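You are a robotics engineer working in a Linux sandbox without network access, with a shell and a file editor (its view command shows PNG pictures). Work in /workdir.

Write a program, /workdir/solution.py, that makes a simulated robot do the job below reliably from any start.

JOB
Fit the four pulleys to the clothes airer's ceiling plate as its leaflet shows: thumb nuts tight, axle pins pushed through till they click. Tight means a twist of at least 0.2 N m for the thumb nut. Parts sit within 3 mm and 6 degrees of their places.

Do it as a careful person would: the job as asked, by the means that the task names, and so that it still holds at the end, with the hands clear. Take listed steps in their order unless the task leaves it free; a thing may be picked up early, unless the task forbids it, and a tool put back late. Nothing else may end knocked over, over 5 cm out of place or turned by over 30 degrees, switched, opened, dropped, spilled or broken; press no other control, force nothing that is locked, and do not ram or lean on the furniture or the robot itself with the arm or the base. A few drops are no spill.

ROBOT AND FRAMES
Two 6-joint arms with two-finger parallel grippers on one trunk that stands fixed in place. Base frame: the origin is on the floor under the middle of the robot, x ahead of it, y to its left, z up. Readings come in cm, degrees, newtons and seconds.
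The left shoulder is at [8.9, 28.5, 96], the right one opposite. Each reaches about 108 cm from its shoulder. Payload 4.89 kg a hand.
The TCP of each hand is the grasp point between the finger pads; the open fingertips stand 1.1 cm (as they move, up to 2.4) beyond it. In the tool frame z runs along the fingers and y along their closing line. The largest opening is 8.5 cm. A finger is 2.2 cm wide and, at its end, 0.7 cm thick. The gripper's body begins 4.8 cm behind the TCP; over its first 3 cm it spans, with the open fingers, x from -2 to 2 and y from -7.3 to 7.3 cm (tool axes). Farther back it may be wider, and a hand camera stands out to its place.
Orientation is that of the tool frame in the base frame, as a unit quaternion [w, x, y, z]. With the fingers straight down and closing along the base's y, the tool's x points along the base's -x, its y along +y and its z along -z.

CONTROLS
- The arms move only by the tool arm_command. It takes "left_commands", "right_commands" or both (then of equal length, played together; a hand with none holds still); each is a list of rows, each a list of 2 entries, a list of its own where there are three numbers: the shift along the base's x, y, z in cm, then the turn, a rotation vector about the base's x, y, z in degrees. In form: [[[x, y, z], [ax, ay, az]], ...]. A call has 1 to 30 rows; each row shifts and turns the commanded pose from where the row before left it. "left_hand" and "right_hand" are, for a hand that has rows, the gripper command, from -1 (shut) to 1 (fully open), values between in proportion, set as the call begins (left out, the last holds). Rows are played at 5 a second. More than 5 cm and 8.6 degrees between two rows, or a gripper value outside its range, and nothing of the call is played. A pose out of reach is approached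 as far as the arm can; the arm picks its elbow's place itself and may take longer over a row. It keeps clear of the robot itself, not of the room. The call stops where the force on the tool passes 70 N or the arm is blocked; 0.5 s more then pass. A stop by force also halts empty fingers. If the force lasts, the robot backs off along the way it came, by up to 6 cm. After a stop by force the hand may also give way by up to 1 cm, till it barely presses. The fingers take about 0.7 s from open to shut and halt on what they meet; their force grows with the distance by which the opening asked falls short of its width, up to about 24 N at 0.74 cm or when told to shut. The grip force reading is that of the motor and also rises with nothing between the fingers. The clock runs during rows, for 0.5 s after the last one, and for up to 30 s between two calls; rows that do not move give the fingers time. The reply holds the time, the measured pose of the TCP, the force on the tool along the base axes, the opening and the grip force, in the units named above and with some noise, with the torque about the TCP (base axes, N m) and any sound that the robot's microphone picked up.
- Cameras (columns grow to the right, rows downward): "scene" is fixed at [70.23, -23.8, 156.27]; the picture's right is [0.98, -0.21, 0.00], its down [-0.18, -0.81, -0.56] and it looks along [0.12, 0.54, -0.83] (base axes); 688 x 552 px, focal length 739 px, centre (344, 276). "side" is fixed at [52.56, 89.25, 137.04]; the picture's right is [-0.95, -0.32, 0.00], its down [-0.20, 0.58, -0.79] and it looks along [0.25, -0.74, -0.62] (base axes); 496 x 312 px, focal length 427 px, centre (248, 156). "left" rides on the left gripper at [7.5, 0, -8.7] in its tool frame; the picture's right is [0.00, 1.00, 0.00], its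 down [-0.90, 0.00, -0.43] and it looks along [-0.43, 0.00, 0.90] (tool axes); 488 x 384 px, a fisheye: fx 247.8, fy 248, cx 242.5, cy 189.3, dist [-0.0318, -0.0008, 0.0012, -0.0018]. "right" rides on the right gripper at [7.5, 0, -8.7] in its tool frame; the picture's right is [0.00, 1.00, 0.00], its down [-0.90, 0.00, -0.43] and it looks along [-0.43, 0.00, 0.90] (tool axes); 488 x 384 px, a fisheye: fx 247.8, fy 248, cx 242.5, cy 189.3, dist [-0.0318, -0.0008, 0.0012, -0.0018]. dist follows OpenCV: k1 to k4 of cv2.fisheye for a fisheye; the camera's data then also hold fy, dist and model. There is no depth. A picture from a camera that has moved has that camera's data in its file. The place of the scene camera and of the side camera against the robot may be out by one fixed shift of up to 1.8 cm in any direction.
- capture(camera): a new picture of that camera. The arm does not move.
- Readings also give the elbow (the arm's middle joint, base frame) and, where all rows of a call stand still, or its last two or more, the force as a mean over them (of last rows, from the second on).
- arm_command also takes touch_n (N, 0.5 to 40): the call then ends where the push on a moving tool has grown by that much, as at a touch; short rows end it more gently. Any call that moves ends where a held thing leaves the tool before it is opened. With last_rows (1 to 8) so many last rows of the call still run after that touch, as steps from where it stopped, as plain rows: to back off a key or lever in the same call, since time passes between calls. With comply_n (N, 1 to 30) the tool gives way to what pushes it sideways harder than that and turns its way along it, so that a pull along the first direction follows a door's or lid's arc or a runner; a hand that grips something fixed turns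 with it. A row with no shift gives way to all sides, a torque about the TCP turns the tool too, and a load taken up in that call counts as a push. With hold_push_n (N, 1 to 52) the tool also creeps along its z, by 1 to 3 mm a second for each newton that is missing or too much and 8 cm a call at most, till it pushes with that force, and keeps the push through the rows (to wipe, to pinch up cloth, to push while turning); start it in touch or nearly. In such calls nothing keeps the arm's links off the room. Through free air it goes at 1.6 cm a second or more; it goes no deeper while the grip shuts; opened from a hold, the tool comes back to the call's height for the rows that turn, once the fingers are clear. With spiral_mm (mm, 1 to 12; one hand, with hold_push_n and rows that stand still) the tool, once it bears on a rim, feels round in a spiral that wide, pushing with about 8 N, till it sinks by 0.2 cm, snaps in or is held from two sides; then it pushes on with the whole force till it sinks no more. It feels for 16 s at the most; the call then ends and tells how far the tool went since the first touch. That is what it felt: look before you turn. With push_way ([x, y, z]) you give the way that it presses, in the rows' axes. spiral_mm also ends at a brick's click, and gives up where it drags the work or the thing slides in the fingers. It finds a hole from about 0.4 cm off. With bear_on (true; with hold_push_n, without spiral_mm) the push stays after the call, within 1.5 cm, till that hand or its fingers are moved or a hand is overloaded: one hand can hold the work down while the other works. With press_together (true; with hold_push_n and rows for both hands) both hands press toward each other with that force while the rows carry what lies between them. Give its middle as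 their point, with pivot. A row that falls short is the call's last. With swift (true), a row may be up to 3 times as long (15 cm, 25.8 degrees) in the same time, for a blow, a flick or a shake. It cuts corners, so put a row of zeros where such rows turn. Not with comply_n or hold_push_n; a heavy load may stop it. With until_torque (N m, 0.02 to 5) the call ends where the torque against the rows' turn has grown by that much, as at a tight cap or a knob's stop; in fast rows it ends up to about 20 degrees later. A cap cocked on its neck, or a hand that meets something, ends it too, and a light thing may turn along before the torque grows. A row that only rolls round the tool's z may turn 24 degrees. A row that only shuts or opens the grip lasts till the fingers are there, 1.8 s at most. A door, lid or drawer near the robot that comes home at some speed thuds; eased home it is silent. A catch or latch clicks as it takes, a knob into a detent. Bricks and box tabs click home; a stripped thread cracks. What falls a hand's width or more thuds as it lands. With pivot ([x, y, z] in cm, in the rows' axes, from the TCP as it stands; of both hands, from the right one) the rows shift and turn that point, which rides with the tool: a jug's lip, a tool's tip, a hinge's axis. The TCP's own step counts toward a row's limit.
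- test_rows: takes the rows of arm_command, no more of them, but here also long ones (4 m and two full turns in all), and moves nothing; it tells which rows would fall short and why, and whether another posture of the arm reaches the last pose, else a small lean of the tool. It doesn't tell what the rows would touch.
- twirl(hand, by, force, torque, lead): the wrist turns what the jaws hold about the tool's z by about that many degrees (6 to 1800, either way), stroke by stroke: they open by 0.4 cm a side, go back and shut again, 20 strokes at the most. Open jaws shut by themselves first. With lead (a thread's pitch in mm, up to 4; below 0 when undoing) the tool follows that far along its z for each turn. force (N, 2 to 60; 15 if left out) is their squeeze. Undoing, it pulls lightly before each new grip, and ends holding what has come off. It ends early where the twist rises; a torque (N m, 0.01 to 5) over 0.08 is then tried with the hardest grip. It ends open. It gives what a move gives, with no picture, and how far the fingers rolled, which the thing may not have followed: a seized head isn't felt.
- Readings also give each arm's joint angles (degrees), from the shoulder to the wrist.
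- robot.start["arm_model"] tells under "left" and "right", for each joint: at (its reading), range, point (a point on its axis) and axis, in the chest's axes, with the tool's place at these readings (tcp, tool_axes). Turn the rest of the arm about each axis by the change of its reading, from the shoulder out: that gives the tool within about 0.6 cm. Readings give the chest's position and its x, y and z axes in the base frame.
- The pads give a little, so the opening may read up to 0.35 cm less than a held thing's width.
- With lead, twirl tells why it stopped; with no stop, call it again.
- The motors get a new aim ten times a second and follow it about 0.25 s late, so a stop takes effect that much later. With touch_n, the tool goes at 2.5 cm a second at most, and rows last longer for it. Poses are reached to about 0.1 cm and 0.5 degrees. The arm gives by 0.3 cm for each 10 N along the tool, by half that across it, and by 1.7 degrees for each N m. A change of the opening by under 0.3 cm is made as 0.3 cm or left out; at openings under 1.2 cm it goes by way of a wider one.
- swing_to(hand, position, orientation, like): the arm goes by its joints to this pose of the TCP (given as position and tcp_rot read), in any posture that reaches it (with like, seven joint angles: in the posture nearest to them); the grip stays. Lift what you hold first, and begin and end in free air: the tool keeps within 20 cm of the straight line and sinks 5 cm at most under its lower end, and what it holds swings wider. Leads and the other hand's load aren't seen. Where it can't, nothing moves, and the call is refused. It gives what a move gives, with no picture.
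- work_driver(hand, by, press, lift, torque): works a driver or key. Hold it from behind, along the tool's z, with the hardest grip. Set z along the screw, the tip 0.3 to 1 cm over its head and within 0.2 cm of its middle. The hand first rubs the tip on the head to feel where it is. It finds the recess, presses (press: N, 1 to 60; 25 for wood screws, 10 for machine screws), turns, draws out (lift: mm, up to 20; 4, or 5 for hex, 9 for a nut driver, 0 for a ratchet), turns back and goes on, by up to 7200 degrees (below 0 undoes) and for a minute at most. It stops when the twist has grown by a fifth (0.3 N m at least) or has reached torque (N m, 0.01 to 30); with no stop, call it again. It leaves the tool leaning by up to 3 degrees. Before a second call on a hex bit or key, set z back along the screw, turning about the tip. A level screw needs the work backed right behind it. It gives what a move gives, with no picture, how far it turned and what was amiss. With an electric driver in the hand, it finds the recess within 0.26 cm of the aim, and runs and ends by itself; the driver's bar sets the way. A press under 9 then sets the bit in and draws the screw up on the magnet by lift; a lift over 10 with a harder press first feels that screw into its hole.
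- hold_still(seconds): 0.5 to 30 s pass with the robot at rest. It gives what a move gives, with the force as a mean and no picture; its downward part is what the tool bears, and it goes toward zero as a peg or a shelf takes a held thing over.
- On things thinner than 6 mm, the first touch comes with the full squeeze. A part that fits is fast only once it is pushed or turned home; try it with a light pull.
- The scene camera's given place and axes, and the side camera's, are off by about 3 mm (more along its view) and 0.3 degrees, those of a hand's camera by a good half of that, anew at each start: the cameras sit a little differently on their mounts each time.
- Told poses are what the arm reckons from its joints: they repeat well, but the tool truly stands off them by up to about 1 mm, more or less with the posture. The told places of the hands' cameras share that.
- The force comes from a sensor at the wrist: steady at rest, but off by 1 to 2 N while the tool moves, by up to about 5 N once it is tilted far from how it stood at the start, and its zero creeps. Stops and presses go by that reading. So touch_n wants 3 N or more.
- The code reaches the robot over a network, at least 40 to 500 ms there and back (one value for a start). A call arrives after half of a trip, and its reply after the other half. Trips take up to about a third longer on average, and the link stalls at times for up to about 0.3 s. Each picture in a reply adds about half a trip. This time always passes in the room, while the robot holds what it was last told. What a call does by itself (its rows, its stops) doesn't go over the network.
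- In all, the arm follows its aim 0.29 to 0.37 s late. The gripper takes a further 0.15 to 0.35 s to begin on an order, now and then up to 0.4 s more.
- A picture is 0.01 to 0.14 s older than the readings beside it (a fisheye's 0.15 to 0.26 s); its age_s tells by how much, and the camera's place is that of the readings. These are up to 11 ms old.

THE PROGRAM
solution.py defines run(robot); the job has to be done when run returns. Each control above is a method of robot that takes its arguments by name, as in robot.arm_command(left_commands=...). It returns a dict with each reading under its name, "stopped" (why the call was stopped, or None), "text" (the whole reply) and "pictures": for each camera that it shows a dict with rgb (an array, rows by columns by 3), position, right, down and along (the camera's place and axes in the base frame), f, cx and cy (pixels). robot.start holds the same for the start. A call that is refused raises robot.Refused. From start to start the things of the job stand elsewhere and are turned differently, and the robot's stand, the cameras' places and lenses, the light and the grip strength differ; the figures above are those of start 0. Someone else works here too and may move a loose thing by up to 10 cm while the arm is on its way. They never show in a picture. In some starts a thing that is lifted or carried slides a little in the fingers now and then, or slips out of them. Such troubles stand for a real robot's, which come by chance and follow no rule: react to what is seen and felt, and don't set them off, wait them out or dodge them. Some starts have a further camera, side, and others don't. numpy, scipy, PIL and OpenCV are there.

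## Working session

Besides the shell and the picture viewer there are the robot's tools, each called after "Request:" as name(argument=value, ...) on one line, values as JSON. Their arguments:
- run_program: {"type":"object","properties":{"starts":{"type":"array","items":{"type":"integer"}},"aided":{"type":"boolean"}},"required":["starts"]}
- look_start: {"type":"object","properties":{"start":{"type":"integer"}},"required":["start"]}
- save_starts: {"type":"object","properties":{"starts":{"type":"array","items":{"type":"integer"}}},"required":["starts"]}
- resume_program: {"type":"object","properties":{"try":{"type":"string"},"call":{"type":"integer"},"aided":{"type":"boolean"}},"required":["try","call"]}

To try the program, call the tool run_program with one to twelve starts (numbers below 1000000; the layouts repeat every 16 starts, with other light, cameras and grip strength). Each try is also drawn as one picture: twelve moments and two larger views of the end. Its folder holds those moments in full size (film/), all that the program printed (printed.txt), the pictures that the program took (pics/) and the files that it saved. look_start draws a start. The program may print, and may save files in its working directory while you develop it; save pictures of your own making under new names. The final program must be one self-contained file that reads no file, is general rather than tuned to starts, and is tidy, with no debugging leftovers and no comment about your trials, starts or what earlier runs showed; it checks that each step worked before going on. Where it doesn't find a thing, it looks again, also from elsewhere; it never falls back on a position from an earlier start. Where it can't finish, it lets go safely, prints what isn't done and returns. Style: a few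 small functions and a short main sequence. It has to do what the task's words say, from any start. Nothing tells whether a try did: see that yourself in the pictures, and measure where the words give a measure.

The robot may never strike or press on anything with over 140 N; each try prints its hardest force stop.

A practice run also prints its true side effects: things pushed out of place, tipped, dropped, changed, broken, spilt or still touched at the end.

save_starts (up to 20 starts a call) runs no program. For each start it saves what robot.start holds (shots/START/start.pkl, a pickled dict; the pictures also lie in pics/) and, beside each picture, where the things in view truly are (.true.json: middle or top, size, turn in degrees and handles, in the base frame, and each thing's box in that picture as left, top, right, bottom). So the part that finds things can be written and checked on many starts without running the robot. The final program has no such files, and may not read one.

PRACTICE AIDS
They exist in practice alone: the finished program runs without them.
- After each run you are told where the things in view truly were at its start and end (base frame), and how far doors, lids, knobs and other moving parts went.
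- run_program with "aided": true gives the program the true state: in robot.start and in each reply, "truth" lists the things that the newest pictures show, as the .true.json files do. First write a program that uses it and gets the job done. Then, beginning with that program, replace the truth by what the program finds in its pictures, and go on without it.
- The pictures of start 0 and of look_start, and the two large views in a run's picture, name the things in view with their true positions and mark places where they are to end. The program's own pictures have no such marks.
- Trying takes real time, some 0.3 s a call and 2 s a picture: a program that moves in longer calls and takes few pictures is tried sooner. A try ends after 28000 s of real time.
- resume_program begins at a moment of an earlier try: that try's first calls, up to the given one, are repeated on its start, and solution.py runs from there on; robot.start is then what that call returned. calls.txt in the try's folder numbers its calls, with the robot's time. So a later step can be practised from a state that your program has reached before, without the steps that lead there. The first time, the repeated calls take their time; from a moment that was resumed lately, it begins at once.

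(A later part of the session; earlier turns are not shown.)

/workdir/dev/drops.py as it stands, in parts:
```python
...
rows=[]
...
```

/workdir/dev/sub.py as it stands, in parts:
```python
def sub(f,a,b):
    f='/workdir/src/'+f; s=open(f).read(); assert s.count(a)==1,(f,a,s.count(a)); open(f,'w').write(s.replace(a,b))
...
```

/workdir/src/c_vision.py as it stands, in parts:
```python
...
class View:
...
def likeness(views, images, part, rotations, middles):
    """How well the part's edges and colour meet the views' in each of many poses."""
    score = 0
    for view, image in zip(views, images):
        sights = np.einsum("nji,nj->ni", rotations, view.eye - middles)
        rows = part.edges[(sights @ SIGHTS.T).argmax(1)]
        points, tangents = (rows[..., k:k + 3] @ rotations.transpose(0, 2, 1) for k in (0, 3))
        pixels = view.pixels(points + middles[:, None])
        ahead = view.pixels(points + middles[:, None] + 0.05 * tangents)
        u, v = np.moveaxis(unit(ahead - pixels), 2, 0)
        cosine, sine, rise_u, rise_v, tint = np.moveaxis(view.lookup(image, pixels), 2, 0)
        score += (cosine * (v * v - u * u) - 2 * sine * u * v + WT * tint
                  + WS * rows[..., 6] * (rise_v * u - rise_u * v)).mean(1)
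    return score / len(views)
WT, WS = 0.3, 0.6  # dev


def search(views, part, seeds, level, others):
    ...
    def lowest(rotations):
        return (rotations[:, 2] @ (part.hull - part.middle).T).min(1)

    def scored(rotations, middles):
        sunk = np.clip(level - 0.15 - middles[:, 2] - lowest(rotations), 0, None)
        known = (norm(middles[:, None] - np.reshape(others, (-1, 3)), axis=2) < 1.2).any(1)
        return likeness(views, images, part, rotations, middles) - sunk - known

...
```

```bash
cd /workdir && cat src/e_bench.py src/f_handle.py
```

```text
# ---------------------------------------------------------------- the things on the bench

BENCH = np.array([80.0, 22.0, 72.0])   # rough middle of the area that is searched
LOOKOUTS = [((-8, 14, 24), 0, 0), ((8, 8, 20), 0, 15), ((8, -12, 20), -15, 25), ((-4, -8, 23), 0, 5),
            ((-12, -14, 20), -20, 0), ((-14, 4, 18), 0, 0), ((6, 18, 18), 0, 10), ((2, -2, 16), 0, 15)]


def alike(part, a, b, angle):
    """Whether two poses of a part head the same way to within the angle."""
    return not part.period or abs(wrap(heading(a) - heading(b), part.period)) < angle


class Bench:
    """Where the plate and the parts were last seen."""

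    def __init__(self):
        self.plate = None
        self.loose = {part: [] for part in PARTS}   # poses of those that lie ready to be taken
        self.laid_out = {}                          # their poses at the beginning
        self.fitted = set()                         # of (part, station)
        self.lost = None                            # near where a part lies that has to be found again

    def level(self):
        return self.plate[2, 3] + PLATE.low[2]

    def skew(self):
        return wrap(heading(self.plate), 180)

    def along(self, x, left, z=0.0):
        """A point of the plate: x toward the studs, `left` toward the robot's left."""
        return at(self.plate, [x, left * np.sign(self.plate[1, 1]), z])

    def station(self, left):
        return frame(self.along(-2.25, left), self.plate[:3, :3])

    def home(self, part, left):
        pose = self.station(left) @ frame(part.home)
        return pose if part.period == 360 else frame(at(pose), turn(wrap(heading(pose), 180) * Z))

    def known(self, part):
        return self.loose[part] + [self.home(kind, left) for kind, left in self.fitted if kind is part]

    def forget(self, part, pose):
        self.loose[part] = [other for other in self.loose[part] if other is not pose]
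        self.lost = at(pose, part.middle)

    def remember(self, part, pose):
        self.loose[part].append(pose)
        self.lost = None

    def gaps(self, points):
        """How far the points are from the plate, the racks and the parts."""
        things = [([PLATE], self.plate)] + [([STUD], self.station(left)) for left in STATIONS]
        for part in PARTS:
            things += [(part.solids, pose) for pose in self.known(part)]
            things += [([part.rack], pose) for pose in self.laid_out[part] if part.rack]
        flat = points.reshape(-1, 3)
        gaps, low = np.full(len(flat), 3.0), flat[:, 2] < self.level() + 8
        for solids, pose in things:
            near = low & (abs(flat - at(pose)) < (20 if solids[0] is PLATE else 10)).all(1)
            gaps[near] = np.minimum(gaps[near], distance(solids, pose, flat[near]))
        return gaps.reshape(points.shape[:-1])

    def beyond(self, points, *more):
        """How far the points lie outside the area over which the job's things were spread."""
        spread = [at(self.plate, [x, y, 0]) for x in (-4.5, 4.5) for y in (-15.5, 15.5)]
        spread += [at(pose, part.middle) for part in PARTS for pose in self.laid_out[part]]
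        sides = ConvexHull([point[:2] for point in spread + list(more)]).equations
        return (points[..., :2] @ sides[:, :2].T + sides[:, 2]).max(-1)

    def room(self, points):
        """How far the points are from everything; outside the area, things may stand ever higher."""
        more = [Z, 40 * Y, -40 * Y] + ([] if self.lost is None else [self.lost])
        top = self.level() + 1.5 * np.clip(self.beyond(points, *more) - 6, 0, None)
        return np.minimum(points[..., 2] - top, self.gaps(points))

    def settle(self, part, pose):
        """List a part as ready if it stands as it should, in its rack or free on the bench."""
        level = part.resting(np.r_[at(pose)[:2], self.level()], turn(heading(pose) * Z))
        ready = abs(pose[2, 3] - level[2, 3]) < 0.35 and self.gaps(at(level, part.hull)).min() > 0.2
        for place in self.laid_out[part] if part.rack else []:
            if norm(at(place) - at(pose)) < 0.6 and alike(part, place, pose, 15):
                level[2, 3], ready = place[2, 3], True
        if ready and (abs(pose[2, 0]) < 0.2 if part.rack else pose[2, 2] > 0.96):
            self.remember(part, level)

    def find_plate(self, view):
        """Bring the plate's pose up to date. Tells how far it has moved."""
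        before, freedom = self.plate, [0.5, 0.5, 0.03, 0, 0, 2]
        pose, quality = refine([view], plate_outline, before, freedom)
        if quality < 0.7:
            yaws = heading(before) + np.arange(-60, 60, 2)
            pose = scan(view, plate_outline, at(before), 14, yaws, 0.3)[0][1]
            pose, quality = refine([view], plate_outline, pose, freedom, windows=(8, 4, 2))
        log('plate', at(pose), heading(pose), quality)  # dev
        require(quality > 0.55, "the plate is not to be seen")
        pose[2, 3], self.plate = before[2, 3], pose
        return max(norm(at(pose, end * Y) - at(before, end * Y)) for end in (-11, 11))

    def spot(self, views, part, centre, reach):
        """Poses of level parts of one kind at the height of `centre`, the clearest first."""
        yaws = np.arange(-part.period / 2, part.period / 2 + 1, 10)
        matches, poses = [], []
        for view in views:
            for score, pose in scan(view, part.outline, centre, reach, yaws, 0.2, 8):
                if score > 0.45:
                    window = np.clip(80 / norm(view.eye - at(pose)), 2.5, 5)
                    pose, quality = refine([view], part.outline, pose, [0.5, 0.5, 0, 0, 0, 8],
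                                           windows=(window, 2.5, 2))
                    matches.append((score + quality, pose))
        taken = [at(self.home(part, left), part.middle) for left in STATIONS]
        for merit, pose in sorted(matches, key=lambda match: -match[0]):
            if merit > part.merit and all(norm(at(pose, part.middle) - place) > 2.4 for place in taken):
                taken.append(at(pose, part.middle))
                poses.append(pose)
                log('  spot', part.name, at(pose), heading(pose), merit)  # dev
        return poses

    def count(self, views, part):
        """List the loose parts of one kind; those in a rack lie in a row."""
        def in_row(a, b):
            along, across = abs(at(inv(a) @ b))[[0, 1] if part is WHEEL else [1, 0]]
            return along < 17 and across < 0.6 + 0.1 * along and alike(part, a, b, 15)

        poses = self.spot(views, part, np.r_[BENCH[:2], self.level() + part.height], 36)
        if part.rack:
            poses = max(([b for b in poses if in_row(a, b)] for a in poses), key=len, default=[])
        self.loose[part] = poses[:4 - sum(kind is part for kind, _ in self.fitted)]


def look_around(arm, lookouts):
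    views = []
    for offset, yaw, pitch in lookouts:
        arm.go(frame(BENCH + offset, turn(yaw * Z) @ turn(-pitch * Y) @ DOWN), 8.5)
        views.append(arm.look())
    return views


def calibrate(arm, bench, views):
    """Find the plate, and with it how the hand's camera sits and which side the studs are on."""
    yaws, centre = np.arange(-90, 90, 3), BENCH - PLATE.low[2] * Z
    matches = [(*scan(view, plate_outline, centre, 25, yaws, 0.4)[0], view) for view in views]
    _, plate, view = max(matches, key=lambda match: match[0])
    plate, quality = refine([view], plate_outline, plate, [1, 1, 2, 0, 0, 3], windows=(6, 3, 2))
    require(quality > 0.7, "the plate is not to be seen")
    close = []
    for offset, yaw, pitch in (((0, -8, 7), 70, 0), ((0, 0, 7), 0, 22), ((0, 8, 7), -70, 0),
                               ((2, 0, 12), 0, 0)):
        arm.go(plate @ frame(offset, turn(yaw * Z) @ turn(-pitch * Y) @ DOWN))
        close.append(arm.look())
    plate, quality = refine(close, plate_outline, plate, [1, 1, 1, 0, 0, 2], arm.mount, (6, 3, 2, 2))
    require(quality > 0.85, "the plate has moved")
    studs = np.array([[2.35 + x, left + y, z] for left in STATIONS for z in (0, 0.7, 1.4)
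                      for x in (-0.3, 0, 0.3) for y in (-0.3, 0, 0.3)])
    ways = [plate, spun(plate, 180 * Z)]
    contrast = [close[-1].sample(GREY, close[-1].pixels(at(way, studs))).reshape(4, -1).std(1).sum()
                for way in ways]
    bench.plate = ways[int(np.argmax(contrast))]
    log('calibrated', at(bench.plate), heading(bench.plate), quality, arm.mount, np.array(contrast))  # dev
    for view in views:
        view.correct(arm.mount)


def survey(left, right, bench):
    right.go(PARKED["right"], 0)
    views = look_around(left, LOOKOUTS[:4])
    calibrate(left, bench, views)
    for part in PARTS:
        bench.count(views, part)
        if len(bench.loose[part]) < 4:
            views += look_around(left, LOOKOUTS[len(views):])
            bench.count(views, part)
        bench.laid_out[part] = list(bench.loose[part])
        log('survey', part.name, len(bench.loose[part]))  # dev


def close_views(arm, bench, point):
    """Views of a point of the bench from three sides."""
    outward, views = np.degrees(np.arctan2(*(point - arm.pivots[0])[1::-1])), []
    for yaw in (-55, 0, 55):
        for lean in (0, 10, 20, 30):
            rotation = attitude(outward + yaw, turn(outward * Z) @ (-lean * Y)) @ turn(-20 * Y)
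            pose = frame(np.r_[point[:2], bench.level()], rotation) @ frame((-2.5, 0, -11))
            if arm.reaches(pose, 0) and bench.room(at(pose, hand_points(8.5))).min() > 1:
                arm.go(pose, 8.5)
                views.append(arm.look())
                break
    return views


def find_lost(arm, bench, part):
    """Search outward from where a part was lost, and look twice at what is found."""
    def look(centre, reach):
        ticks = np.arange(-reach, reach, 0.3)
        seeds = np.array(list(product(ticks, ticks, (0.6, 1.4, 2.2)))) + np.r_[centre[:2], bench.level()]
        seeds, views = seeds[bench.gaps(seeds) > 0], close_views(arm, bench, centre)
        others = [at(pose, part.middle) for pose in bench.known(part)]
        score, pose = search(views, part, seeds, bench.level(), others) if views and len(seeds) else (0, 0)
        log('search', part.name, centre, reach, len(views), score, *([at(pose, part.middle), pose[2, :3]] if score else []))  # dev
        return pose if score > 0.55 else None

    steps = sorted(np.array(list(product(range(-3, 4), range(-3, 4), [0]))) * 13.0, key=norm)
    for centre in bench.lost + np.array(steps):
        if bench.beyond(centre, bench.lost) < 8 and (pose := look(centre, 8)) is not None:
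            if (pose := look(at(pose, part.middle), 2.5)) is not None:
                bench.lost = at(pose, part.middle)
                return pose
    raise Setback(f"a {part.name} is not to be found")


# ---------------------------------------------------------------- fetching and carrying

class Grip(NamedTuple):
    part: Part
    tool: np.ndarray   # the hand's pose as it takes the part
    held: np.ndarray   # the part's pose in the hand
    width: float

    def opening(self):
        return self.width + 1.2

    def fingers(self, tool):
        return at(tool, hand_points(self.opening()))


def tool_turns(arm, part, pose, steepest):
    """Ways for the hand to stand to a part, as (the part's frame, rotation), the most upright first."""
    outward, ways = unit((at(pose) - arm.pivots[0]) * [1, 1, 0]), []
    for spin, side in product(part.spins, (1, -1)):
        facing = spun(pose, spin)
        across = side * facing[:3, 1]
        ahead = unit(np.cross(across, Z))
        for pitch in range(-steepest, min(steepest, 30) + 1, 5) if abs(across[2]) < 0.5 else ():
            rotation = np.c_[-ahead, across, np.cross(across, ahead)] @ turn(-pitch * Y)
            cost = abs(pitch) + 80 * abs(across[2]) - 2 * ahead @ outward - 0.1 * side
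            ways.append((cost + (part is YOKE) * norm(spin) / 2, facing, rotation))
    return [way[1:] for way in sorted(ways, key=lambda way: way[0])]


def grips(arm, bench, part, pose, steepest, useful=lambda grip: True):
    """The useful grips with which the hand gets at a part."""
    for facing, rotation in tool_turns(arm, part, pose, steepest):
        pinch = at(facing, part.pinch)
        body = (at(pose, part.hull) - pinch) @ rotation
        width = np.ptp(body[norm(body[:, ::2], axis=1) < 1.6, 1])
        for depth, offset in product((0.6, 0.35), (0, 0.6, -0.6)):
            tool = frame(pinch, rotation) @ frame((offset, 0, depth - FINGER))
            grip = Grip(part, tool, inv(tool) @ (pose if part is YOKE else facing), width)
            points = grip.fingers(tool)
            if (useful(grip) and points[:, 2].min() > bench.level() + 0.15
                    and min(bench.room(points).min(), distance(part.solids, pose, points).min()) > 0.15):
                if arm.reaches(tool):
                    yield grip
                break


def can_put(arm, bench, grip, place):
    tool = place @ inv(grip.held)
    return tool[2, 2] < -0.45 and bench.room(grip.fingers(tool)).min() > 0.1 and arm.reaches(tool)


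def plan_grip(arm, bench, part, pose, goal=None):
    """A grip with which the arm gets a level part to the goal, or None."""
    def upright(grip):
        return (grip.tool @ grip.held)[2, 2] > 0.999

    steepest = 60 if goal is None else 0 if part is PIN else 30
    return next((grip for grip in grips(arm, bench, part, pose, steepest, upright)
                 if goal is None or can_put(arm, bench, grip, goal)), None)


def look_closely(arm, bench, part, pose, goal=None):
    """Look from above till the part is seen where the hand waits. Gives its pose and a grip."""
    for _ in range(4):
        grip = plan_grip(arm, bench, part, pose, goal)
        require(grip, f"the {part.name} is out of reach")
        arm.go(raised(grip.tool, 7), 7)
        bench.forget(part, pose)
        seen = [new for new in bench.spot([arm.look()], part, at(pose), 3 if part.rack else 12)
                if all(norm(at(new) - at(other)) > 1.5 for other in bench.loose[part])]
        require(seen, f"the {part.name} is gone")
        before, pose = pose, min(seen, key=lambda new: norm(at(new) - at(pose)))
        bench.remember(part, pose)
        if norm(at(pose) - at(before)) < 1 and alike(part, before, pose, 8):
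            grip = plan_grip(arm, bench, part, pose, goal)
            require(grip, f"the {part.name} is out of reach")
            return pose, grip
    raise Setback(f"the {part.name} does not stay in its place")


def take(arm, bench, pose, grip):
    part, fingers = grip.part, grip.tool[:3, 2]
    bench.forget(part, pose)
    if norm((raised(grip.tool, 7) - arm.pose())[:3] * [8, 8, 8, 1]) > 2.5:
        arm.go(raised(grip.tool @ frame(-3 * Z), 6))
    arm.aim(grip.tool @ frame(-3 * Z), grip.opening())
    arm.shift(3 * fingers, step=0.5, touch_n=6)
    log('take', part.name, at(grip.tool), *yaw_and_lean(grip.tool), at(arm.pose()) - at(grip.tool), arm.read('ft_force'))  # dev
    require((at(grip.tool) - at(arm.pose())) @ fingers < 0.3, f"the fingers met something beside the {part.name}")
    width = arm.grip(0)
    log('  width', width, grip.width)  # dev
    require(abs(width - grip.width) < 0.45, f"the fingers missed the {part.name}")
    held = inv(arm.pose()) @ grip.tool @ grip.held
    held[1, 3] = grip.held[1, 3]
    arm.load = grip._replace(held=held, width=width)
    truth(arm, part, held, 'gripped')  # dev
    arm.shift(2 * Z, step=1)


def carry(arm, bench, place):
    """Bring the held part to the pose, no higher than the things on the way call for."""
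    grip = arm.load
    poses, heights = arm.path(place @ inv(grip.held), 2), np.arange(0, 10, 0.5)
    points = np.vstack([at(grip.held, grip.part.hull), hand_points(grip.width)[::3]])
    swept = np.array([at(pose, points) for pose in poses])
    needs = np.full(len(poses), heights[-1])
    for height in heights[::-1]:
        needs[(needs <= height + 0.5) & (bench.room(swept + height * Z).min(1) > 1)] = height
    apart = np.clip(abs(np.arange(len(poses)) - np.arange(len(poses))[:, None]) - 1, 0, None)
    lifts = (needs - 1.5 * apart).max(1)
    log('carry', ' '.join(f'{lift:.0f}' for lift in lifts))  # dev
    arm.follow([raised(poses[0], height) for height in np.arange(0, lifts[0], 2)]
               + [raised(pose, lift) for pose, lift in zip(poses, lifts)]
               + [raised(poses[-1], height) for height in np.arange(0, lifts[-1], 2)[::-1]])


def check_held(arm, view):
    """Correct the part's pose in the hand by the view."""
    part, held = arm.load.part, arm.load.held
    require(not arm.slipped(), f"the {part.name} slipped out")
    pose, quality = refine([view], part.outline, arm.pose() @ held, [0.2, 0.1, 0, 0, 0, 0.3])
    log('held', part.name, at(inv(arm.pose() @ held) @ pose), quality)  # dev
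    truth(arm, part, held, 'held')  # dev
    if quality > 0.5:
        arm.load = arm.load._replace(held=inv(arm.pose()) @ pose)


def lower(arm, target, height):
    """Lower what the hand holds onto its seat, giving way sideways. Tells how far short it stays."""
    arm.aim(raised(target, height))
    unloaded = arm.read("ft_force")
    arm.shift(-(height + 0.15) * Z, step=0.25, touch_n=4)
    for tries in range(9):
        log('  lower', at(arm.pose()) - at(target), arm.read('ft_force') - unloaded, bool(arm.reply['stopped']))  # dev
        if arm.pose()[2, 3] - target[2, 3] < 0.12:
            break
        if tries == 4 and (arm.read("ft_force") - unloaded)[2] > 4.5:
            arm.play([(0 * Z, 0 * Z)] * 3, hold_push_n=8, spiral_mm=3)
            log('  spiral', arm.reply['text'][:110], arm.reply['text'][110:220], arm.reply['text'][-220:-110], arm.reply['text'][-110:])  # dev
        else:
            arm.shift(arm.give(arm.read("ft_force") - unloaded - 6 * Z))
    return arm.pose()[2, 3] - target[2, 3]


def let_go(arm, opening):
    arm.load = None
    arm.grip(opening)
    arm.shift(7 * Z, step=2.5)


def set_down(arm, bench, place):
    carry(arm, bench, raised(place, 1.5))
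    arm.shift(-1.6 * Z, step=0.25, touch_n=3)
    bench.lost = at(place, arm.load.part.middle)
    let_go(arm, arm.load.opening())


def park(arm):
    arm.post = None
    if norm(at(arm.pose()) - at(PARKED[arm.hand])) > 2:
        arm.shift(8 * Z, step=2)
        arm.go(PARKED[arm.hand])


def free_places(left, bench, part, pose, goal):
    """Free places that the left hand reaches with ease, as level frames, the nearest first."""
    steps = sorted(np.array(list(product(range(-40, 41, 2), range(-40, 41, 2), [0]))), key=norm)
    points = np.r_[at(pose)[:2], bench.level()] + np.array(steps)
    points = points[(bench.beyond(points) < 0) & (bench.gaps(points + 0.2 * Z) > 2.9)]
    for point, yaw in product(points, (0, 45, -45, 90, -90, 135, -135, 180)):
        place = frame(point, turn((heading(goal) + yaw) * Z))
        body = at(place, part.hull * [1, 1, 0] + 0.2 * Z)
        if (bench.gaps(body).min() > 1.6 and bench.beyond(body).max() < 2.5
                and left.reaches(frame(point + 3 * Z, turn(-15 * Y) @ DOWN))):
            yield place


def plan_move(arm, bench, part, pose, places):
    """A grip and a place for a part: upright, or else in a lie that it can be righted from."""
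    def lying(grip, lie):
        """The part's pose over the origin, a little raised if the fingers need that."""
        rest = part.resting(0 * Z, turn(lie))
        return raised(rest, np.clip(0.15 - grip.fingers(rest @ inv(grip.held))[:, 2].min(), 0, 9))

    def useful(grip):
        rest = lying(grip, lie)
        tool = rest @ inv(grip.held)
        return tool[2, 2] < -0.45 and abs(tool[2, 1]) < 0.2 and at(rest, part.hull)[:, 2].min() < 0.5

    for lie in part.lies[:1] if bench.lost is None else part.lies:
        for grip in islice(grips(arm, bench, part, pose, 60, useful), 12):
            for place in places:
                if can_put(arm, bench, grip, place @ lying(grip, lie)):
                    return grip, place @ lying(grip, lie)
    return None


def move_aside(left, right, bench, part, pose, goal):
    """Stand a part where the left hand can take it well. Gives the pose that it was put in."""
    places = list(islice(free_places(left, bench, part, pose, goal), 200))
    arm = next((arm for arm in (left, right) if plan_move(arm, bench, part, pose, places)), None)
    require(arm, f"the {part.name} cannot be got at")
    park(right if arm is left else left)
    if bench.lost is None:
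        pose, _ = look_closely(arm, bench, part, pose)
    move = plan_move(arm, bench, part, pose, places)
    require(move, f"the {part.name} cannot be got at")
    log('move', arm.hand, at(pose), pose[2, :3], 'to', at(move[1]), move[1][2, :3], *yaw_and_lean(move[1] @ inv(move[0].held)))  # dev
    take(arm, bench, pose, move[0])
    set_down(arm, bench, move[1])
    arm.shift(5 * Z)
    park(right)
    return move[1]


def supply(left, right, bench, part, goal):
    """See to it that a part lies so that the left hand can bring it to the goal. Gives its pose."""
    for _ in range(6):
        if bench.lost is not None:
            park(right)
            pose = find_lost(left, bench, part)
            bench.settle(part, pose)
        if bench.lost is not None:
            move_aside(left, right, bench, part, pose, goal)
            continue
        if not bench.loose[part]:
            park(right)
            bench.count(look_around(left, LOOKOUTS), part)
            require(bench.loose[part], f"no loose {part.name} is to be found")
        poses = sorted(bench.loose[part], key=lambda pose: norm(at(pose) - at(goal)))
        for pose in poses:
            if plan_grip(left, bench, part, pose, goal):
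                return pose
        bench.settle(part, move_aside(left, right, bench, part, poses[0], goal))
    raise Setback(f"the {part.name} does not come to lie as it should")
```

```bash
cd /workdir && cat src/g_job.py src/z_dev.py build.sh resume.sh
```

```text
# ---------------------------------------------------------------- the steps of the leaflet

def hover(arm, bench, station, height):
    """Hold the part over its place, and see the plate and the part anew from there."""
    for _ in range(3):
        carry(arm, bench, raised(bench.home(arm.load.part, station), height))
        view = arm.look()
        if bench.find_plate(view) < 1:
            return check_held(arm, view)
    raise Setback("the plate does not stay in its place")


def put_on(left, right, bench, part, station):
    """Put a yoke, a nut or a wheel in its place from above."""
    goal, approach = bench.home(part, station), {YOKE: 1.9, NUT: 1.1, WHEEL: 3.0}[part]
    take(left, bench, *look_closely(left, bench, part, supply(left, right, bench, part, goal), goal))
    hover(left, bench, station, approach + 1.2)
    short = lower(left, bench.home(part, station) @ inv(left.load.held), approach)
    require(short < 0.25, f"the {part.name} did not go down into its place")
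    bench.lost = at(bench.home(part, station), part.middle)
    let_go(left, left.load.opening())
    view = left.look()
    bench.find_plate(view)
    seen, quality = refine([view], part.outline, bench.home(part, station), [0.3, 0.3, 0, 0, 0, 2])
    log('placed', part.name, at(inv(bench.home(part, station)) @ seen), quality)  # dev
    truth(left, part, None, 'placed', bench.home(part, station))  # dev
    require(quality > 0.2, f"the {part.name} is not in its place")
    bench.fitted.add((part, station))
    bench.lost = None


def require_fitted(bench, part, station, there):
    if not there:
        bench.fitted.remove((part, station))
        bench.lost = at(bench.home(part, station), part.middle)
        raise Setback(f"the {part.name} is missing from its place")


def over_nut(bench, station, yaw):
    """The tool's pose for turning a nut, with the fingertips clear of the yoke's foot."""
    return frame(at(bench.station(station), [4.6, 0, 2.9]), attitude(bench.skew() + yaw))


def pinch_nut(arm, bench, station):
    """Grip the nut. Gives the shift after which the hand no longer drags the plate sideways."""
    unloaded = arm.read("ft_force")
    require_fitted(bench, NUT, station, arm.grip(0) > 1.5)
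    log('  pinch', at(arm.pose()), arm.read('ft_force') - unloaded, arm.read('width'))  # dev
    return arm.give((arm.read("ft_force") - unloaded) * [1, 1, 0])


def reach_down(arm, pose, opening):
    arm.aim(raised(pose, 2), opening)
    arm.shift(-2 * Z, step=0.5, touch_n=6)
    require(arm.pose()[2, 3] - pose[2, 3] < 0.3, "the fingers met something on their way down")


def roll(arm, angle, per_row, shift=0 * Z, opening=None, **options):
    """Roll the wrist. A new opening gets three rows to itself first."""
    count = int(abs(angle) / per_row) + 1
    rows = [(0 * Z, 0 * Z)] * (3 * (opening is not None)) + [(shift / count, angle / count * Z)] * count
    return arm.play(rows, opening, **options)


def run_down(arm, bench, station):
    """Spin the nut clockwise down its stud till it stops, and stops again at once in a new grip."""
    def wrist():
        return arm.read("joint angles")[-1]

    arm.go(raised(over_nut(bench, station, 0), 5), 3.7)
    bench.find_plate(arm.look())
    pose = raised(over_nut(bench, station, 0), 0.15)
    roll(arm, 72 - wrist(), 23)
    reach_down(arm, frame(at(pose), arm.pose()[:3, :3]), 3.7)
    roll(arm, 90, 23, pinch_nut(arm, bench, station), 3.7)
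    turned, free = 0, True
    for _ in range(16):
        start, was_free = wrist(), free
        sink = -(0.1 + 0.05 * (turned == 0)) * Z
        free = roll(arm, -start - 162, 23 if turned < 1800 and free else 10,
                    pinch_nut(arm, bench, station) + sink, until_torque=0.1)
        stroke = start - wrist()
        turned += stroke
        log('  stroke', turned, free, at(arm.pose()), arm.read('ft_force'), arm.read('ft_torque'))  # dev
        if not free and not was_free and stroke < 45:
            let_go(arm, 3.7)
            truth(arm, NUT, None, 'run down', bench.home(NUT, station))  # dev
            return
        roll(arm, 162 - wrist(), 23, -sink if free else (pose[2, 3] - arm.pose()[2, 3]) * Z, 3.7)
    raise Setback("the thumb nut does not run down")


def screw_on(left, right, bench, station):
    if (NUT, station) not in bench.fitted:
        put_on(left, right, bench, NUT, station)
    run_down(left, bench, station)


def hold_plate(watcher, arm, bench, post):
    """Press the plate down with the shut fingers, leaning away from the other hand."""
    if arm.post == post:
        return
    park(arm)
    watcher.go(raised(over_nut(bench, STATIONS[0], -30), 8))
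    bench.find_plate(watcher.look())
    (x, left, bearing), poses = post, []
    for yaw, pitch in ((bearing, 30), (bearing, 35), (bearing - 20, 35), (bearing - 35, 35)):
        rotation = turn((bench.skew() + yaw) * Z) @ turn(-pitch * Y) @ DOWN
        poses.append(frame(bench.along(x, left) - rotation @ [1.1, 0, 2.37], rotation))
    pose = next((pose for pose in poses if arm.reaches(pose)), poses[-1])
    arm.go(raised(pose, 7), 0)
    arm.aim(raised(pose, 0.8))
    unloaded = arm.read("ft_force")
    arm.shift(-1.3 * Z, step=0.25, touch_n=5)
    log('hold', at(arm.pose()) - at(pose), arm.read('ft_force') - unloaded)  # dev
    require(abs(arm.pose()[2, 3] - pose[2, 3]) < 0.4, "the right hand did not come down on the plate")
    for push in (20, 40, 40, 40):
        arm.shift(arm.give(arm.read("ft_force") - unloaded - push * Z), step=0.25)
    log('  hold', at(arm.pose()) - at(pose), arm.read('ft_force') - unloaded)  # dev
    arm.post = post


def tighten(left, right, bench, station):
    """Twist the nut tight and a little on, with the camera turned away from the holding hand."""
    hold_plate(left, right, bench, (-3.3, -14.9, 90))
    left.go(raised(over_nut(bench, station, -75), 5), 3.7)
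    bench.find_plate(left.look())
    for twist in (0.32, 0.3, 0.27, 0.25):
        reach_down(left, over_nut(bench, station, -75), 3.7)
        left.shift(pinch_nut(left, bench, station))
        tight = not roll(left, -30, 4, until_torque=twist)
        log('  twist', twist, tight, yaw_and_lean(left.pose())[0] - bench.skew() + 75, left.read('ft_force'), left.read('grasp_force'))  # dev
        roll(left, -10 * tight, 4)
        let_go(left, 3.7)
        if tight:
            truth(left, NUT, None, 'twisted', bench.home(NUT, station))  # dev
            return
    raise Setback("the thumb nut does not get tight")


def astride(bench, station, gap):
    """The tool's pose with one finger on the far cheek and the other `gap` from it, at the axle."""
    yoke = bench.station(station)
    rotation = yoke[:3, :3] @ turn(-8 * Y) @ turn(-90 * np.sign(yoke[0, 0]) * Z) @ DOWN
    return frame(at(yoke, [1.05 - gap / 2, 0, 2.81]) - 2.2 * rotation[:, 2], rotation)


def see_yoke(arm, bench, station):
    arm.go(raised(astride(bench, station, 4.8), 5), 5.7)
    bench.find_plate(arm.look())


def before_cheek(bench, station):
    """The pin's pose drawn back clear of the cheek, and rolled away from the right hand."""
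    return bench.home(PIN, station) @ frame(-3.1 * X, turn(-20 * np.sign(bench.plate[0, 0]) * X))


def insert_pin(arm, bench, station, pose):
    """Push a pin through the cheeks and the wheel as far as its catch, giving way sideways."""
    def short():
        return (at(bench.home(PIN, station)) - at(arm.pose() @ arm.load.held)) @ axis

    see_yoke(arm, bench, station)
    axis, place = bench.plate[:3, 0], before_cheek(bench, station)
    arm.shift(3 * Z)
    take(arm, bench, *look_closely(arm, bench, PIN, pose, place))
    carry(arm, bench, raised(place @ frame(-0.8 * X), 1))
    check_held(arm, arm.look())
    arm.aim(place @ inv(arm.load.held))
    unloaded = arm.read("ft_force")
    for _ in range(16):
        force = arm.read("ft_force") - unloaded
        log('  pin', short(), force @ bench.plate[:3, :3], at(inv(bench.home(PIN, station)) @ arm.pose() @ arm.load.held))  # dev
        if short() < 0.9 or -force @ axis > (13 if short() > 1.15 else 7):
            break
        arm.shift(0.25 * axis + 0.7 * arm.give(force - force @ axis * axis), step=0.13)
    if short() > 1.25:
        arm.go(frame(-axis) @ place @ inv(arm.load.held))
        raise Setback("the axle pin did not go through")
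    arm.shift(arm.give(force))
    arm.load, bench.lost = None, None
    bench.fitted.add((PIN, station))
    arm.grip(2.4)
    arm.shift(-5 * arm.pose()[:3, 2])
    truth(arm, PIN, None, 'inserted', bench.home(PIN, station))  # dev


def click_pin(arm, bench, station):
    """Squeeze the pin home between one finger on its head and one on the far cheek."""
    see_yoke(arm, bench, station)
    reach_down(arm, astride(bench, station, 4.8), 5.7)
    for before, gap, opening in ((4.8, 4.5, 4.5), (4.5, 4.0, 4.0), (4.0, 3.7, 0), (3.7, 3.6, 0)):
        shift = at(astride(bench, station, gap)) - at(astride(bench, station, before))
        arm.play([(shift / 2, 0 * Z)] * 2 + [(0 * Z, 0 * Z)], opening)
        log('  squeeze', arm.read('width'), arm.read('grasp_force'), arm.read('ft_force'))  # dev
    width = arm.read("width")
    let_go(arm, 5.2)
    truth(arm, PIN, None, 'clicked', bench.home(PIN, station))  # dev
    require_fitted(bench, PIN, station, width > 2.7)
    require(width < 3.5, "the axle pin did not click home")


def fit_pin(left, right, bench, station):
    post = (3.5, -7.2, 65) if station > 0 else (3.3, -14.9, 90)
    if (PIN, station) not in bench.fitted:
        pose = supply(left, right, bench, PIN, before_cheek(bench, station))
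        hold_plate(left, right, bench, post)
        insert_pin(left, bench, station, pose)
    hold_plate(left, right, bench, post)
    click_pin(left, bench, station)


# ---------------------------------------------------------------- main sequence

def draw_back(left, right, bench):
    """Put back what the hands hold, or note where it fell, and take them clear."""
    for arm in (left, right):
        try:
            if arm.load:
                bench.lost = at(arm.pose() @ arm.load.held, arm.load.part.middle)
                if not arm.slipped():
                    set_down(arm, bench, arm.load.tool @ arm.load.held)
        except Setback:
            bench.lost = at(arm.pose(), FINGER * Z)
        if arm.pose()[2, 3] < BENCH[2] + 16 and not arm.post:
            let_go(arm, max(arm.read("width"), arm.load.width if arm.load else 0) + 1.2)
        arm.load = None
    park(right)


def leaflet():
    """The steps in their order: what each is called, its function and what that is told."""
    yield "find the plate and the parts", survey
    for number, station in enumerate(STATIONS, 1):
        yield f"set yoke {number}", put_on, YOKE, station
    for number, station in enumerate(STATIONS, 1):
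        yield f"screw thumb nut {number} on", screw_on, station
    for number, station in enumerate(STATIONS, 1):
        yield f"tighten thumb nut {number}", tighten, station
    yield "free the plate", draw_back
    for number, station in enumerate(STATIONS, 1):
        yield f"set wheel {number}", put_on, WHEEL, station
    for number, station in enumerate(STATIONS, 1):
        yield f"fit axle pin {number}", fit_pin, station


def run(robot):
    dev_start(robot)  # dev
    left, right, bench = Arm(robot, "left"), Arm(robot, "right"), Bench()
    steps, setbacks = list(leaflet()), 0
    steps = dev_resume(steps, left, right, bench)  # dev
    while steps and setbacks < 5:
        name, step, *arguments = steps[0]
        dev_step(steps, left, right, bench)  # dev
        try:
            if setbacks:
                draw_back(left, right, bench)
            step(left, right, bench, *arguments)
            steps, setbacks = steps[1:], 0
        except (Setback, robot.Refused) as setback:
            print(f"While trying to {name}: {setback}.")
            log('SETBACK', name, setback)  # dev
            setbacks += 1
    with suppress(Setback, robot.Refused):
        draw_back(left, right, bench)
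        park(left)
    if steps:
        print("Not done:", ", ".join(step[0] for step in steps))
    dev_end(robot)  # dev


# DEV-ONLY
DEV = {}
np.set_printoptions(suppress=True, linewidth=200, precision=2)
def log(*a):
    t = DEV.get('time', 0)
    s = ' '.join(f'{x:.2f}' if isinstance(x, (float, np.floating)) else str(x)[:110] for x in a)
    with open('log.txt', 'a') as f: f.write(f"{t:7.1f} #{DEV.get('n', 0):4d} {s}\n")
    if a[0] == 'SETBACK': DEV['set'].append(f"{t:.0f} {s[8:70]}")
def dev_start(robot):
    DEV.update(robot=robot, n=0, set=[], truth=None)
    for name in ('arm_command', 'capture'):
        def wrapped(f=getattr(robot, name), **k):
            r = f(**k); DEV['n'] += 1; DEV['time'] = r.get('time', DEV.get('time', 0))
            if r.get('truth') is not None and 'pictures' in r and r['pictures']: DEV['truth'] = r['truth']
            t = r.get('text', '')
            if 'heard' in t: log('   HEARD', t.split('heard')[1].split('\n')[0][:60])
            if r.get('stopped') and 'as was asked' not in r['stopped'] and 'amount asked' not in r['stopped']: log('   STOPPED', r['stopped'][:110], r['stopped'][110:220])
            return r
        setattr(robot, name, wrapped)
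def dev_end(robot):
    print('END', DEV['time'])
def truth(arm, part, held, tag, home=None):
    if 'truth' not in DEV['robot'].start: return
    if tag not in ('held', 'placed', 'hover'): DEV['robot'].capture(camera=arm.hand)
    T = DEV['truth']; T = T['things'] if isinstance(T, dict) else T
    ref = arm.pose() @ held if home is None else home
    off = {YOKE: [2.475, 0, 1.7], PIN: [1.37, 0, 0]}.get(part, [0, 0, 0])
    c = [t for t in T if part.name in t['name']]
    if not c: return log('   TRUE', tag, 'none')
    t = min(c, key=lambda t: norm(at(ref, off) - t['centre']))
    log('   TRUE', tag, part.name, at(inv(ref), t['centre']) - off, 'yaw', t['yaw'] if part is NUT else wrap(t['yaw'] + 90 - heading(ref), 180), 'tilt', t['tilt'], t['foot_top_z'])

import pickle, base64
RESUME = None
NAMED = {p.name: p for p in PARTS}
def dev_step(steps, left, right, bench):
    b = dict(bench.__dict__)
    for k in ('loose', 'laid_out'): b[k] = {p.name: x for p, x in b[k].items()}
    b['fitted'] = [(p.name, s) for p, s in b['fitted']]
    load = left.load and (left.load.part.name, *left.load[1:])
    state = dict(left=len(steps), n=DEV['n'], mounts=(left.mount, right.mount), bench=b, post=right.post, load=load)
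    DEV.setdefault('states', {})[DEV['n']] = pickle.dumps(state)
    pickle.dump(DEV['states'], open('states.pkl', 'wb'))
    log('STEP', steps[0][0])
def dev_load(state, bench):
    b = state['bench']
    for k in ('loose', 'laid_out'): b[k] = {NAMED[p]: x for p, x in b[k].items()}
    b['fitted'] = {(NAMED[p], s) for p, s in b['fitted']}
    bench.__dict__.update(b)
def dev_resume(steps, left, right, bench):
    if not RESUME: return steps
    state = pickle.loads(base64.b64decode(RESUME))
    left.mount[:], right.mount[:] = state['mounts']
    DEV['n'], right.post = state['n'], state['post']
    dev_load(state, bench)
    if state['load']:
        left.load = Grip(NAMED[state['load'][0]], *state['load'][1:])
        draw_back(left, right, bench)
    return steps[-state['left']:][:COUNT]
#!/bin/sh
# dev: with logging; final: without
cd /workdir/src
if [ "$1" = final ]; then cat [a-g]_*.py | grep -v '  # dev$' > ../solution.py; else cat [a-g]_*.py z_dev.py $2 > ../solution.py; fi
python -m pyflakes ../solution.py 2>/dev/null; python -c "import ast;ast.parse(open('/workdir/solution.py').read())"
#!/bin/sh
# resume.sh RUN CALL COUNT [extra.py]: build a dev program that goes on from that step
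cd /workdir
python - "$@" <<'PY'
import sys,pickle,base64
st=pickle.load(open(f'runs/{sys.argv[1]}/states.pkl','rb'))[int(sys.argv[2])]
open('src/zz_resume.txt','w').write(f"\nRESUME = {base64.b64encode(st)!r}\nCOUNT = {sys.argv[3]}\n"+(open(sys.argv[4]).read() if len(sys.argv)>4 else ''))
PY
./build.sh dev zz_resume.txt
```

```bash
cd /workdir/dev && cat u2.py && cat off.py && cat u3.py && cat u3r.py && cat sub.py && nproc
```

```text
from off import *
for st in range(int(sys.argv[1]),16,2):
    L,R=arms(st); b=true_bench(st); out=[]; t00=time.time()
    for part in PARTS:
        for station in STATIONS:
            goal=before_cheek(b,station) if part is PIN else b.home(part,station); t0=time.time()
            poses=sorted(b.loose[part],key=lambda p:norm(at(p)-at(goal)))
            for pose in poses:
                g=plan_grip(L,b,part,pose,goal)
                if g: break
            if g:
                y,l=yaw_and_lean(g.tool); y2,_=yaw_and_lean(goal@inv(g.held)); o=at(g.held,part.pinch)
                s='%d/%d>%d'%(y,round(norm(l)),y2)+('' if abs(o[0])<.01 else 'o')+('' if abs(o[2]-1.7)<.01 else 's')+('x' if g.width<2.2 and part is YOKE else '')
            else:
                pose=poses[0]; places=list(islice(free_places(L,b,part,pose,goal),200))
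                for arm in (L,R):
                    m=plan_move(arm,b,part,pose,places)
                    if m: break
                s='MOVE(%s %s %s)'%(at(pose)[:2].round(),arm.hand,m and (round(norm(yaw_and_lean(m[0].tool)[1])),at(m[1]).round(1)))
            if time.time()-t0>2: s+='[%.0fs]'%(time.time()-t0)
            out.append(s); b.forget(part,pose); b.lost=None; b.fitted.add((part,station))
        out.append('|')
    print(st,' '.join(out),round(time.time()-t00),flush=True)
"""offline helpers: the program's functions + recorded runs"""
import glob,json,pickle,time,sys,re,os
for f in sorted(glob.glob('/workdir/src/[a-g]_*.py')): exec(compile(open(f).read(),f,'exec'))
np.set_printoptions(suppress=True,linewidth=200,precision=2)
LG=[]
def log(*a): LG.append(a)
def truth(*a,**k): pass
def picture(run,n,cam='left'):
    p=json.load(open(f'/workdir/runs/{run}/pics/{n:03d}_{cam}.json')); p['rgb']=cv2.imread(f'/workdir/runs/{run}/pics/{n:03d}_{cam}.png')[:,:,::-1]; return p
def pic_numbers(run): return sorted(int(os.path.basename(f).split('_')[0]) for f in glob.glob(f'/workdir/runs/{run}/pics/*_left.png'))
def calib(run):
    l=[l for l in open(f'/workdir/runs/{run}/log.txt') if 'calibrated' in l][0].split('calibrated')[1]
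    v=[float(x) for x in re.findall(r'-?\d+\.\d*',l)]
    return frame(v[:3],turn(v[3]*Z)),np.array(v[5:11])
def layout(st):
    T={}
    for f in glob.glob(f'/workdir/shots/{st%16}/pics/*.true.json'):
        t=json.load(open(f)); t=t['things'] if isinstance(t,dict) else t
        for x in t: T[tuple(x['centre'])]=x
    return list(T.values())
def tpose(t):
    c=np.array(t['centre']); n=t['name']
    if 'plate' in n: return frame([c[0],c[1],72.4],turn((t['yaw']+90)*Z))
    R=turn((t['yaw']+90)*Z)
    if 'yoke' in n: return frame(c-1.7*Z-2.475*R[:,0],R)
    if 'nut' in n: return frame(c)
    if 'wheel' in n: return frame(c,R)
    if 'pin' in n: return frame(c-1.37*R[:,0],R)
def crop(img,px,r=50,k=2):
    M=np.float32([[k,0,k*(r-px[0])+(k-1)/2],[0,k,k*(r-px[1])+(k-1)/2]])
    return cv2.warpAffine(np.ascontiguousarray(img),M,(int(2*r*k),int(2*r*k)),flags=cv2.INTER_CUBIC)
def sheet(tiles,cols,name='s'):
    while len(tiles)%cols: tiles.append(np.zeros_like(tiles[0]))
    cv2.imwrite(f'/workdir/v/{name}.png',np.vstack([np.hstack(tiles[i:i+cols]) for i in range(0,len(tiles),cols)])[:,:,::-1])
class Rb: pass
def arms(st):
    rb=Rb(); rb.start=pickle.load(open(f'/workdir/shots/{st%16}/start.pkl','rb')); return Arm(rb,'left'),Arm(rb,'right')
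def true_bench(st):
    T=layout(st); b=Bench(); b.plate=tpose([t for t in T if 'plate' in t['name']][0])
    if st%16==5: b.plate=spun(b.plate,180*Z) if b.plate[0,0]>0 else b.plate
    elif b.plate[0,0]<0: b.plate=spun(b.plate,180*Z)
    for part in PARTS:
        b.loose[part]=[tpose(t) for t in T if part.name in t['name']]
        if part is PIN:
            p=min(b.loose[part],key=lambda p:p[1,3]); b.loose[part].append(frame(-5*p[:3,1]*np.sign(p[1,1]))@p)
        b.laid_out[part]=list(b.loose[part])
    return b
from off import *
sys.path.insert(0,'.')
from drops import rows as DROPS
_S={}
def samples(st):
    if st not in _S: _S[st]=pickle.load(open(f'/workdir/runs/019_start{st}/samples.pkl','rb'))
    return _S[st]
def things(s):
    T=s['truth']; return T['things'] if isinstance(T,dict) else T
def dropped(st,i):
    S=samples(st); s=S[i]; w=s['extra']['where']
    old=[t['centre'] for t in things(S[i-1]) if s['part'] in t['name'] and t['centre'][2]<77]
    c=[t for t in things(s) if s['part'] in t['name']]
    new=[t for t in c if all(np.linalg.norm(np.subtract(t['centre'],o))>0.25 for o in old)] or c
    return min(new,key=lambda t:np.linalg.norm(w[:2]-t['centre'][:2]))
NAMED={p.name:p for p in PARTS}
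def case(st,i):
    S=samples(st)[i:i+3]; t=dropped(st,i); part=NAMED[S[0]['part']]
    views=[View(s['picture'],s['width'],s['mount']) for s in S]
    b=true_bench(st); b.plate=S[0]['extra']['plate']; seen={}
    for s in S:
        for o in things(s): seen[tuple(np.round(o['centre']))]=o
    for p in PARTS:
        b.loose[p]=[tpose(o) for o in seen.values() if p.name in o['name'] and norm(np.subtract(o['centre'],t['centre']))>0.3]
    p=min(b.laid_out[PIN],key=lambda p:p[1,3])
    return S,t,part,views,b
def find(views,part,b,centre,reach,more=[]):
    ticks=np.arange(-reach,reach,0.3)
    seeds=np.array(list(product(ticks,ticks,(0.6,1.4,2.2))))+np.r_[centre[:2],b.level()]
    seeds=seeds[b.gaps(seeds)>0]
    return search(views,part,seeds,b.level(),[at(p,part.middle) for p in b.known(part)]+more)
def overlay(s,view,part,pose,c,label):
    px=view.pixels(np.array(c)); r=52 if part is YOKE else 35
    im=crop(s['picture']['rgb'],px,r,104/r); im=(255*(im/255)**0.75).astype(np.uint8); f=104/r
    rows=part.edges[(at(inv(pose),view.eye)@SIGHTS.T).argmax()]
    for p in (view.pixels(at(pose,rows[:,:3]+part.middle))-px+r)*f: cv2.circle(im,(int(p[0]*16),int(p[1]*16)),16,(0,255,0),-1,cv2.LINE_AA,4)
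    cv2.putText(im,label,(2,12),0,0.45,(255,255,0)); return im
if __name__=='__main__':
    out=[]
    for r in DROPS[int(sys.argv[1])::2]:
        if len(sys.argv)>2 and r[0] not in sys.argv[2:]: continue
        st,i=int(r[3]),r[4]; S,t,part,views,b=case(st,i)
        if t['centre'][2]<70: continue
        c=S[0]['extra']['where']
        if norm(c[:2]-t['centre'][:2])>6: c=np.array(t['centre'])+[3,-3,0]
        t0=time.time(); sc,pose=find(views,part,b,c,8); dt=time.time()-t0
        mid=at(pose,part.middle)
        sc0,pose0=find(views,part,b,c,8,[np.array(t['centre'])+d for d in ([0,0,0],[1,0,0],[-1,0,0],[0,1,0],[0,-1,0])])
        out.append(dict(key=f'{st-200}.{i}',part=part.name,sc=sc,pose=pose,err=mid-t['centre'],t=t,sc0=sc0,d0=norm(at(pose0,part.middle)-t['centre']),dt=dt))
        pickle.dump(out,open(f'/tmp/u3_{sys.argv[1]}.pkl','wb'))
import pickle,numpy as np,sys
np.set_printoptions(suppress=True,precision=1)
R=sum((pickle.load(open(f'/tmp/u3_{i}.pkl','rb')) for i in (0,1)),[])
for name in ('yoke','thumb nut','wheel','axle pin'):
    Q=[r for r in R if r['part']==name]
    if not Q: continue
    def tilt(r):
        p=r['pose']; a=np.degrees(np.arccos(p[2,2 if 'nut' in name else 0])); t=r['t']['tilt']
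        return min(abs(a-t),abs(180-a-t)) if name!='thumb nut' else abs(a-t)
    ok=[r for r in Q if np.linalg.norm(r['err'])<.45 and tilt(r)<12]
    print(name,len(ok),'/',len(Q),'dt',round(np.mean([r['dt'] for r in Q]),1),'err max',np.abs([r['err'] for r in ok]).max(0),'mean',np.mean([r['err'] for r in ok],axis=0).round(2),'tilt',round(max(map(tilt,ok)),1))
    print('  scores',np.sort([r['sc'] for r in ok]).round(2).tolist()[:10],' none:',np.sort([r['sc0'] for r in Q if r['d0']>2.5])[::-1].round(2).tolist()[:8])
    for r in Q:
        if not any(r is o for o in ok): print('  BAD',r['key'],round(r['sc'],2),r['err'],round(tilt(r)),r['t']['tilt'],r['t']['foot_top_z'])
def sub(f,a,b):
    f='/workdir/src/'+f; s=open(f).read(); assert s.count(a)==1,(f,a,s.count(a)); open(f,'w').write(s.replace(a,b))
def between(f,a,b,new):
    f='/workdir/src/'+f; s=open(f).read(); assert s.count(a)==1,(f,a,s.count(a)); i=s.index(a); j=s.index(b,i+1) if b else len(s); open(f,'w').write(s[:i]+new+s[j:])
2
```

```bash
cd /workdir/dev && (time python u2.py 0 > /tmp/u2_0.txt 2>&1 &  python u2.py 1 > /tmp/u2_1.txt 2>&1; wait); cat /tmp/u2_0.txt /tmp/u2_1.txt | cut -c1-220 | head -120
```

```text
0 23/0>3 -6/0>4 -20/5>3 -29/0>3 | -19/0>4 -30/0>4 -30/0>4 -19/25>4o[5s] | -2/0>4 -2/0>4 -2/0>4 -2/0>4 | 2/0>4 2/0>4 2/0>4 2/0>4 | 5
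2 -9/0>1 13/0>1 4/5>0 9/15>0 | -19/0>1 -30/0>0 -30/0>0 -30/25>0o[4s] | 7/0>0 7/0>0 7/0>0 7/0>0 | 0/0>1 0/0>1 0/0>1 0/0>1 | 5
4 5/0>4 1/0>4 20/5>4 9/0>3 | -30/0>4 -30/0>4 -40/0>3 -30/0>4 | -6/0>4 -6/0>4 -6/0>4 -6/0>4 | -14/0>4 -14/0>4 -14/0>4 -14/0>4 | 0
6 13/0>-3 -4/0>-3 0/0>-4 -6/0>-4 | 0/0>-4 -30/0>-4 -19/0>-3 -30/0>-4 | -2/0>-4 -2/0>-4 -2/0>-4 -2/0>-4 | -7/0>-4 -7/0>-4 -7/0>-4 -7/0>-4 | 0
8 35/0>0 17/0>1 9/0>0 4/0>0 | -19/0>1 -19/0>1 -30/0>0 -30/0>0 | 1/0>0 1/0>0 1/0>0 1/0>0 | 1/0>0 1/0>0 1/0>0 1/0>0 | 0
10 20/0>-1 -29/0>-1 7/0>-1 4/0>-1 | -40/0>-1 -30/0>-1 -40/0>-1 -40/0>-1 | 4/0>-1 4/0>-1 4/0>-1 4/0>-1 | 12/0>0 12/0>0 12/0>0 12/0>0 | 0
12 6/0>3 13/0>3 20/0>2 -2/0>3 | -30/0>3 -30/0>3 -30/0>3 -30/0>3 | 11/0>3 11/0>3 11/0>3 11/0>3 | 1/0>3 1/0>3 1/0>3 1/0>3 | 0
14 0/0>0 1/0>0 0/0>0 -1/0>0 | -10/0>0 -30/0>0 -19/0>0 -40/0>0 | -6/0>0 -6/0>0 -6/0>0 -6/0>0 | 5/0>0 5/0>0 5/0>0 5/0>0 | 0
1 0/0>-5 -12/0>-5 -2/0>-5 -35/0>-4 | -19/0>-4 -19/10>-4 -30/0>-5 -30/0>-5 | 1/0>-5 1/0>-5 1/0>-5 1/0>-5 | 3/0>-4 3/0>-4 3/0>-4 3/0>-4 | 2
3 -7/0>0 13/0>0 1/10>0 -10/15>0 | -30/0>0 -30/0>0 -30/0>0 -30/0>0 | 1/0>0 1/0>0 1/0>0 1/5>0 | 7/0>0 7/0>0 7/0>0 7/0>0 | 0
5 170/0>1 -14/0>-178 3/0>-178 -18/0>-178 | -30/0>1 -40/0>1 -30/30>1o[5s] MOVE([105.  -4.] right (45, array([92.6,  0.1, 72.7])))[26s] | -5/0>1 -5/0>1 -5/0>1 -5/0>1 | 177/0>1 MOVE([68. 22.] left (0, array([73.5, 16. , 72.
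7 26/0>5 -23/0>6 14/0>6 -11/0>6 | -19/0>6 -19/0>6 -19/0>6 -19/0>6 | -1/0>6 -1/0>6 -1/0>6 -1/0>6 | 1/0>6 1/0>6 1/0>6 1/0>6 | 0
9 9/0>11 -9/0>11 0/0>11 -28/0>10 | -30/0>11o -30/0>11 -30/0>11 -30/0>11 | 0/0>11 0/0>11 0/0>11 0/0>11 | 1/0>11 1/0>11 1/0>11 1/0>11 | 0
11 0/0>2 6/0>1 1/0>2 20/0>1 | -30/0>1 -30/0>1 -19/0>2 -30/0>1 | -9/0>2 -9/0>2 -9/0>2 -9/0>2 | -4/0>2 -4/0>2 -4/0>2 -4/0>2 | 0
13 -5/0>0 -14/0>0 -5/0>0 14/0>0 | -19/0>0 -30/0>0 -30/0>0 -30/0>0 | 5/0>0 5/0>0 5/0>0 5/0>0 | -4/0>0 -4/0>0 -4/0>0 -4/0>0 | 0
15 -13/0>-1 -13/0>-1 13/0>0 3/0>0 | -30/0>-1 -19/0>0 -30/0>-1 -30/0>-1 | -7/0>0 -7/0>0 -7/0>0 -7/0>0 | -5/0>0 -5/0>0 -5/0>0 -5/0>0 | 0
real	0m13.263s
user	0m12.765s
sys	0m0.148s
```

```bash
cd /workdir/dev && python - <<'EOF'
from sub import *
sub('c_vision.py','''        score += (cosine * (v * v - u * u) - 2 * sine * u * v + WT * tint
                  + WS * rows[..., 6] * (rise_v * u - rise_u * v)).mean(1)
    return score / len(views)
WT, WS = 0.3, 0.6  # dev
''','''        score += (cosine * (v * v - u * u) - 2 * sine * u * v + 0.3 * tint
                  + 0.6 * rows[..., 6] * (rise_v * u - rise_u * v)).mean(1)
    return score / len(views)
''')
sub('c_vision.py','''        sunk = np.clip(level - 0.15 - middles[:, 2] - lowest(rotations), 0, None)
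''','''        sunk = np.clip(level - 0.1 - middles[:, 2] - lowest(rotations), 0, None)
''')
sub('c_vision.py','middles) - sunk - known','middles) - 3 * sunk - known')
EOF
(python u3.py 0 "thumb nut" & python u3.py 1 "thumb nut"; wait); python u3r.py
```

```text
thumb nut 27 / 30 dt 7.4 err max [0.1 0.2 0.2] mean [ 0. -0.  0.] tilt 7.5
  scores [0.94, 1.01, 1.05, 1.06, 1.09, 1.12, 1.14, 1.17, 1.19, 1.29]  none: [0.87, 0.83, 0.76, 0.74, 0.72, 0.71, 0.69, 0.68]
  BAD 26.25 1.13 [ 0.  -0.1 -0.3] 166 171 [72.3, 74.2]
  BAD 25.35 1.2 [ 0.1  0.1 -0.3] 173 180 [72.4, 73.8]
  BAD 33.29 1.22 [ 0.1 -0.1 -0.2] 159 168 [72.0, 73.9]
```

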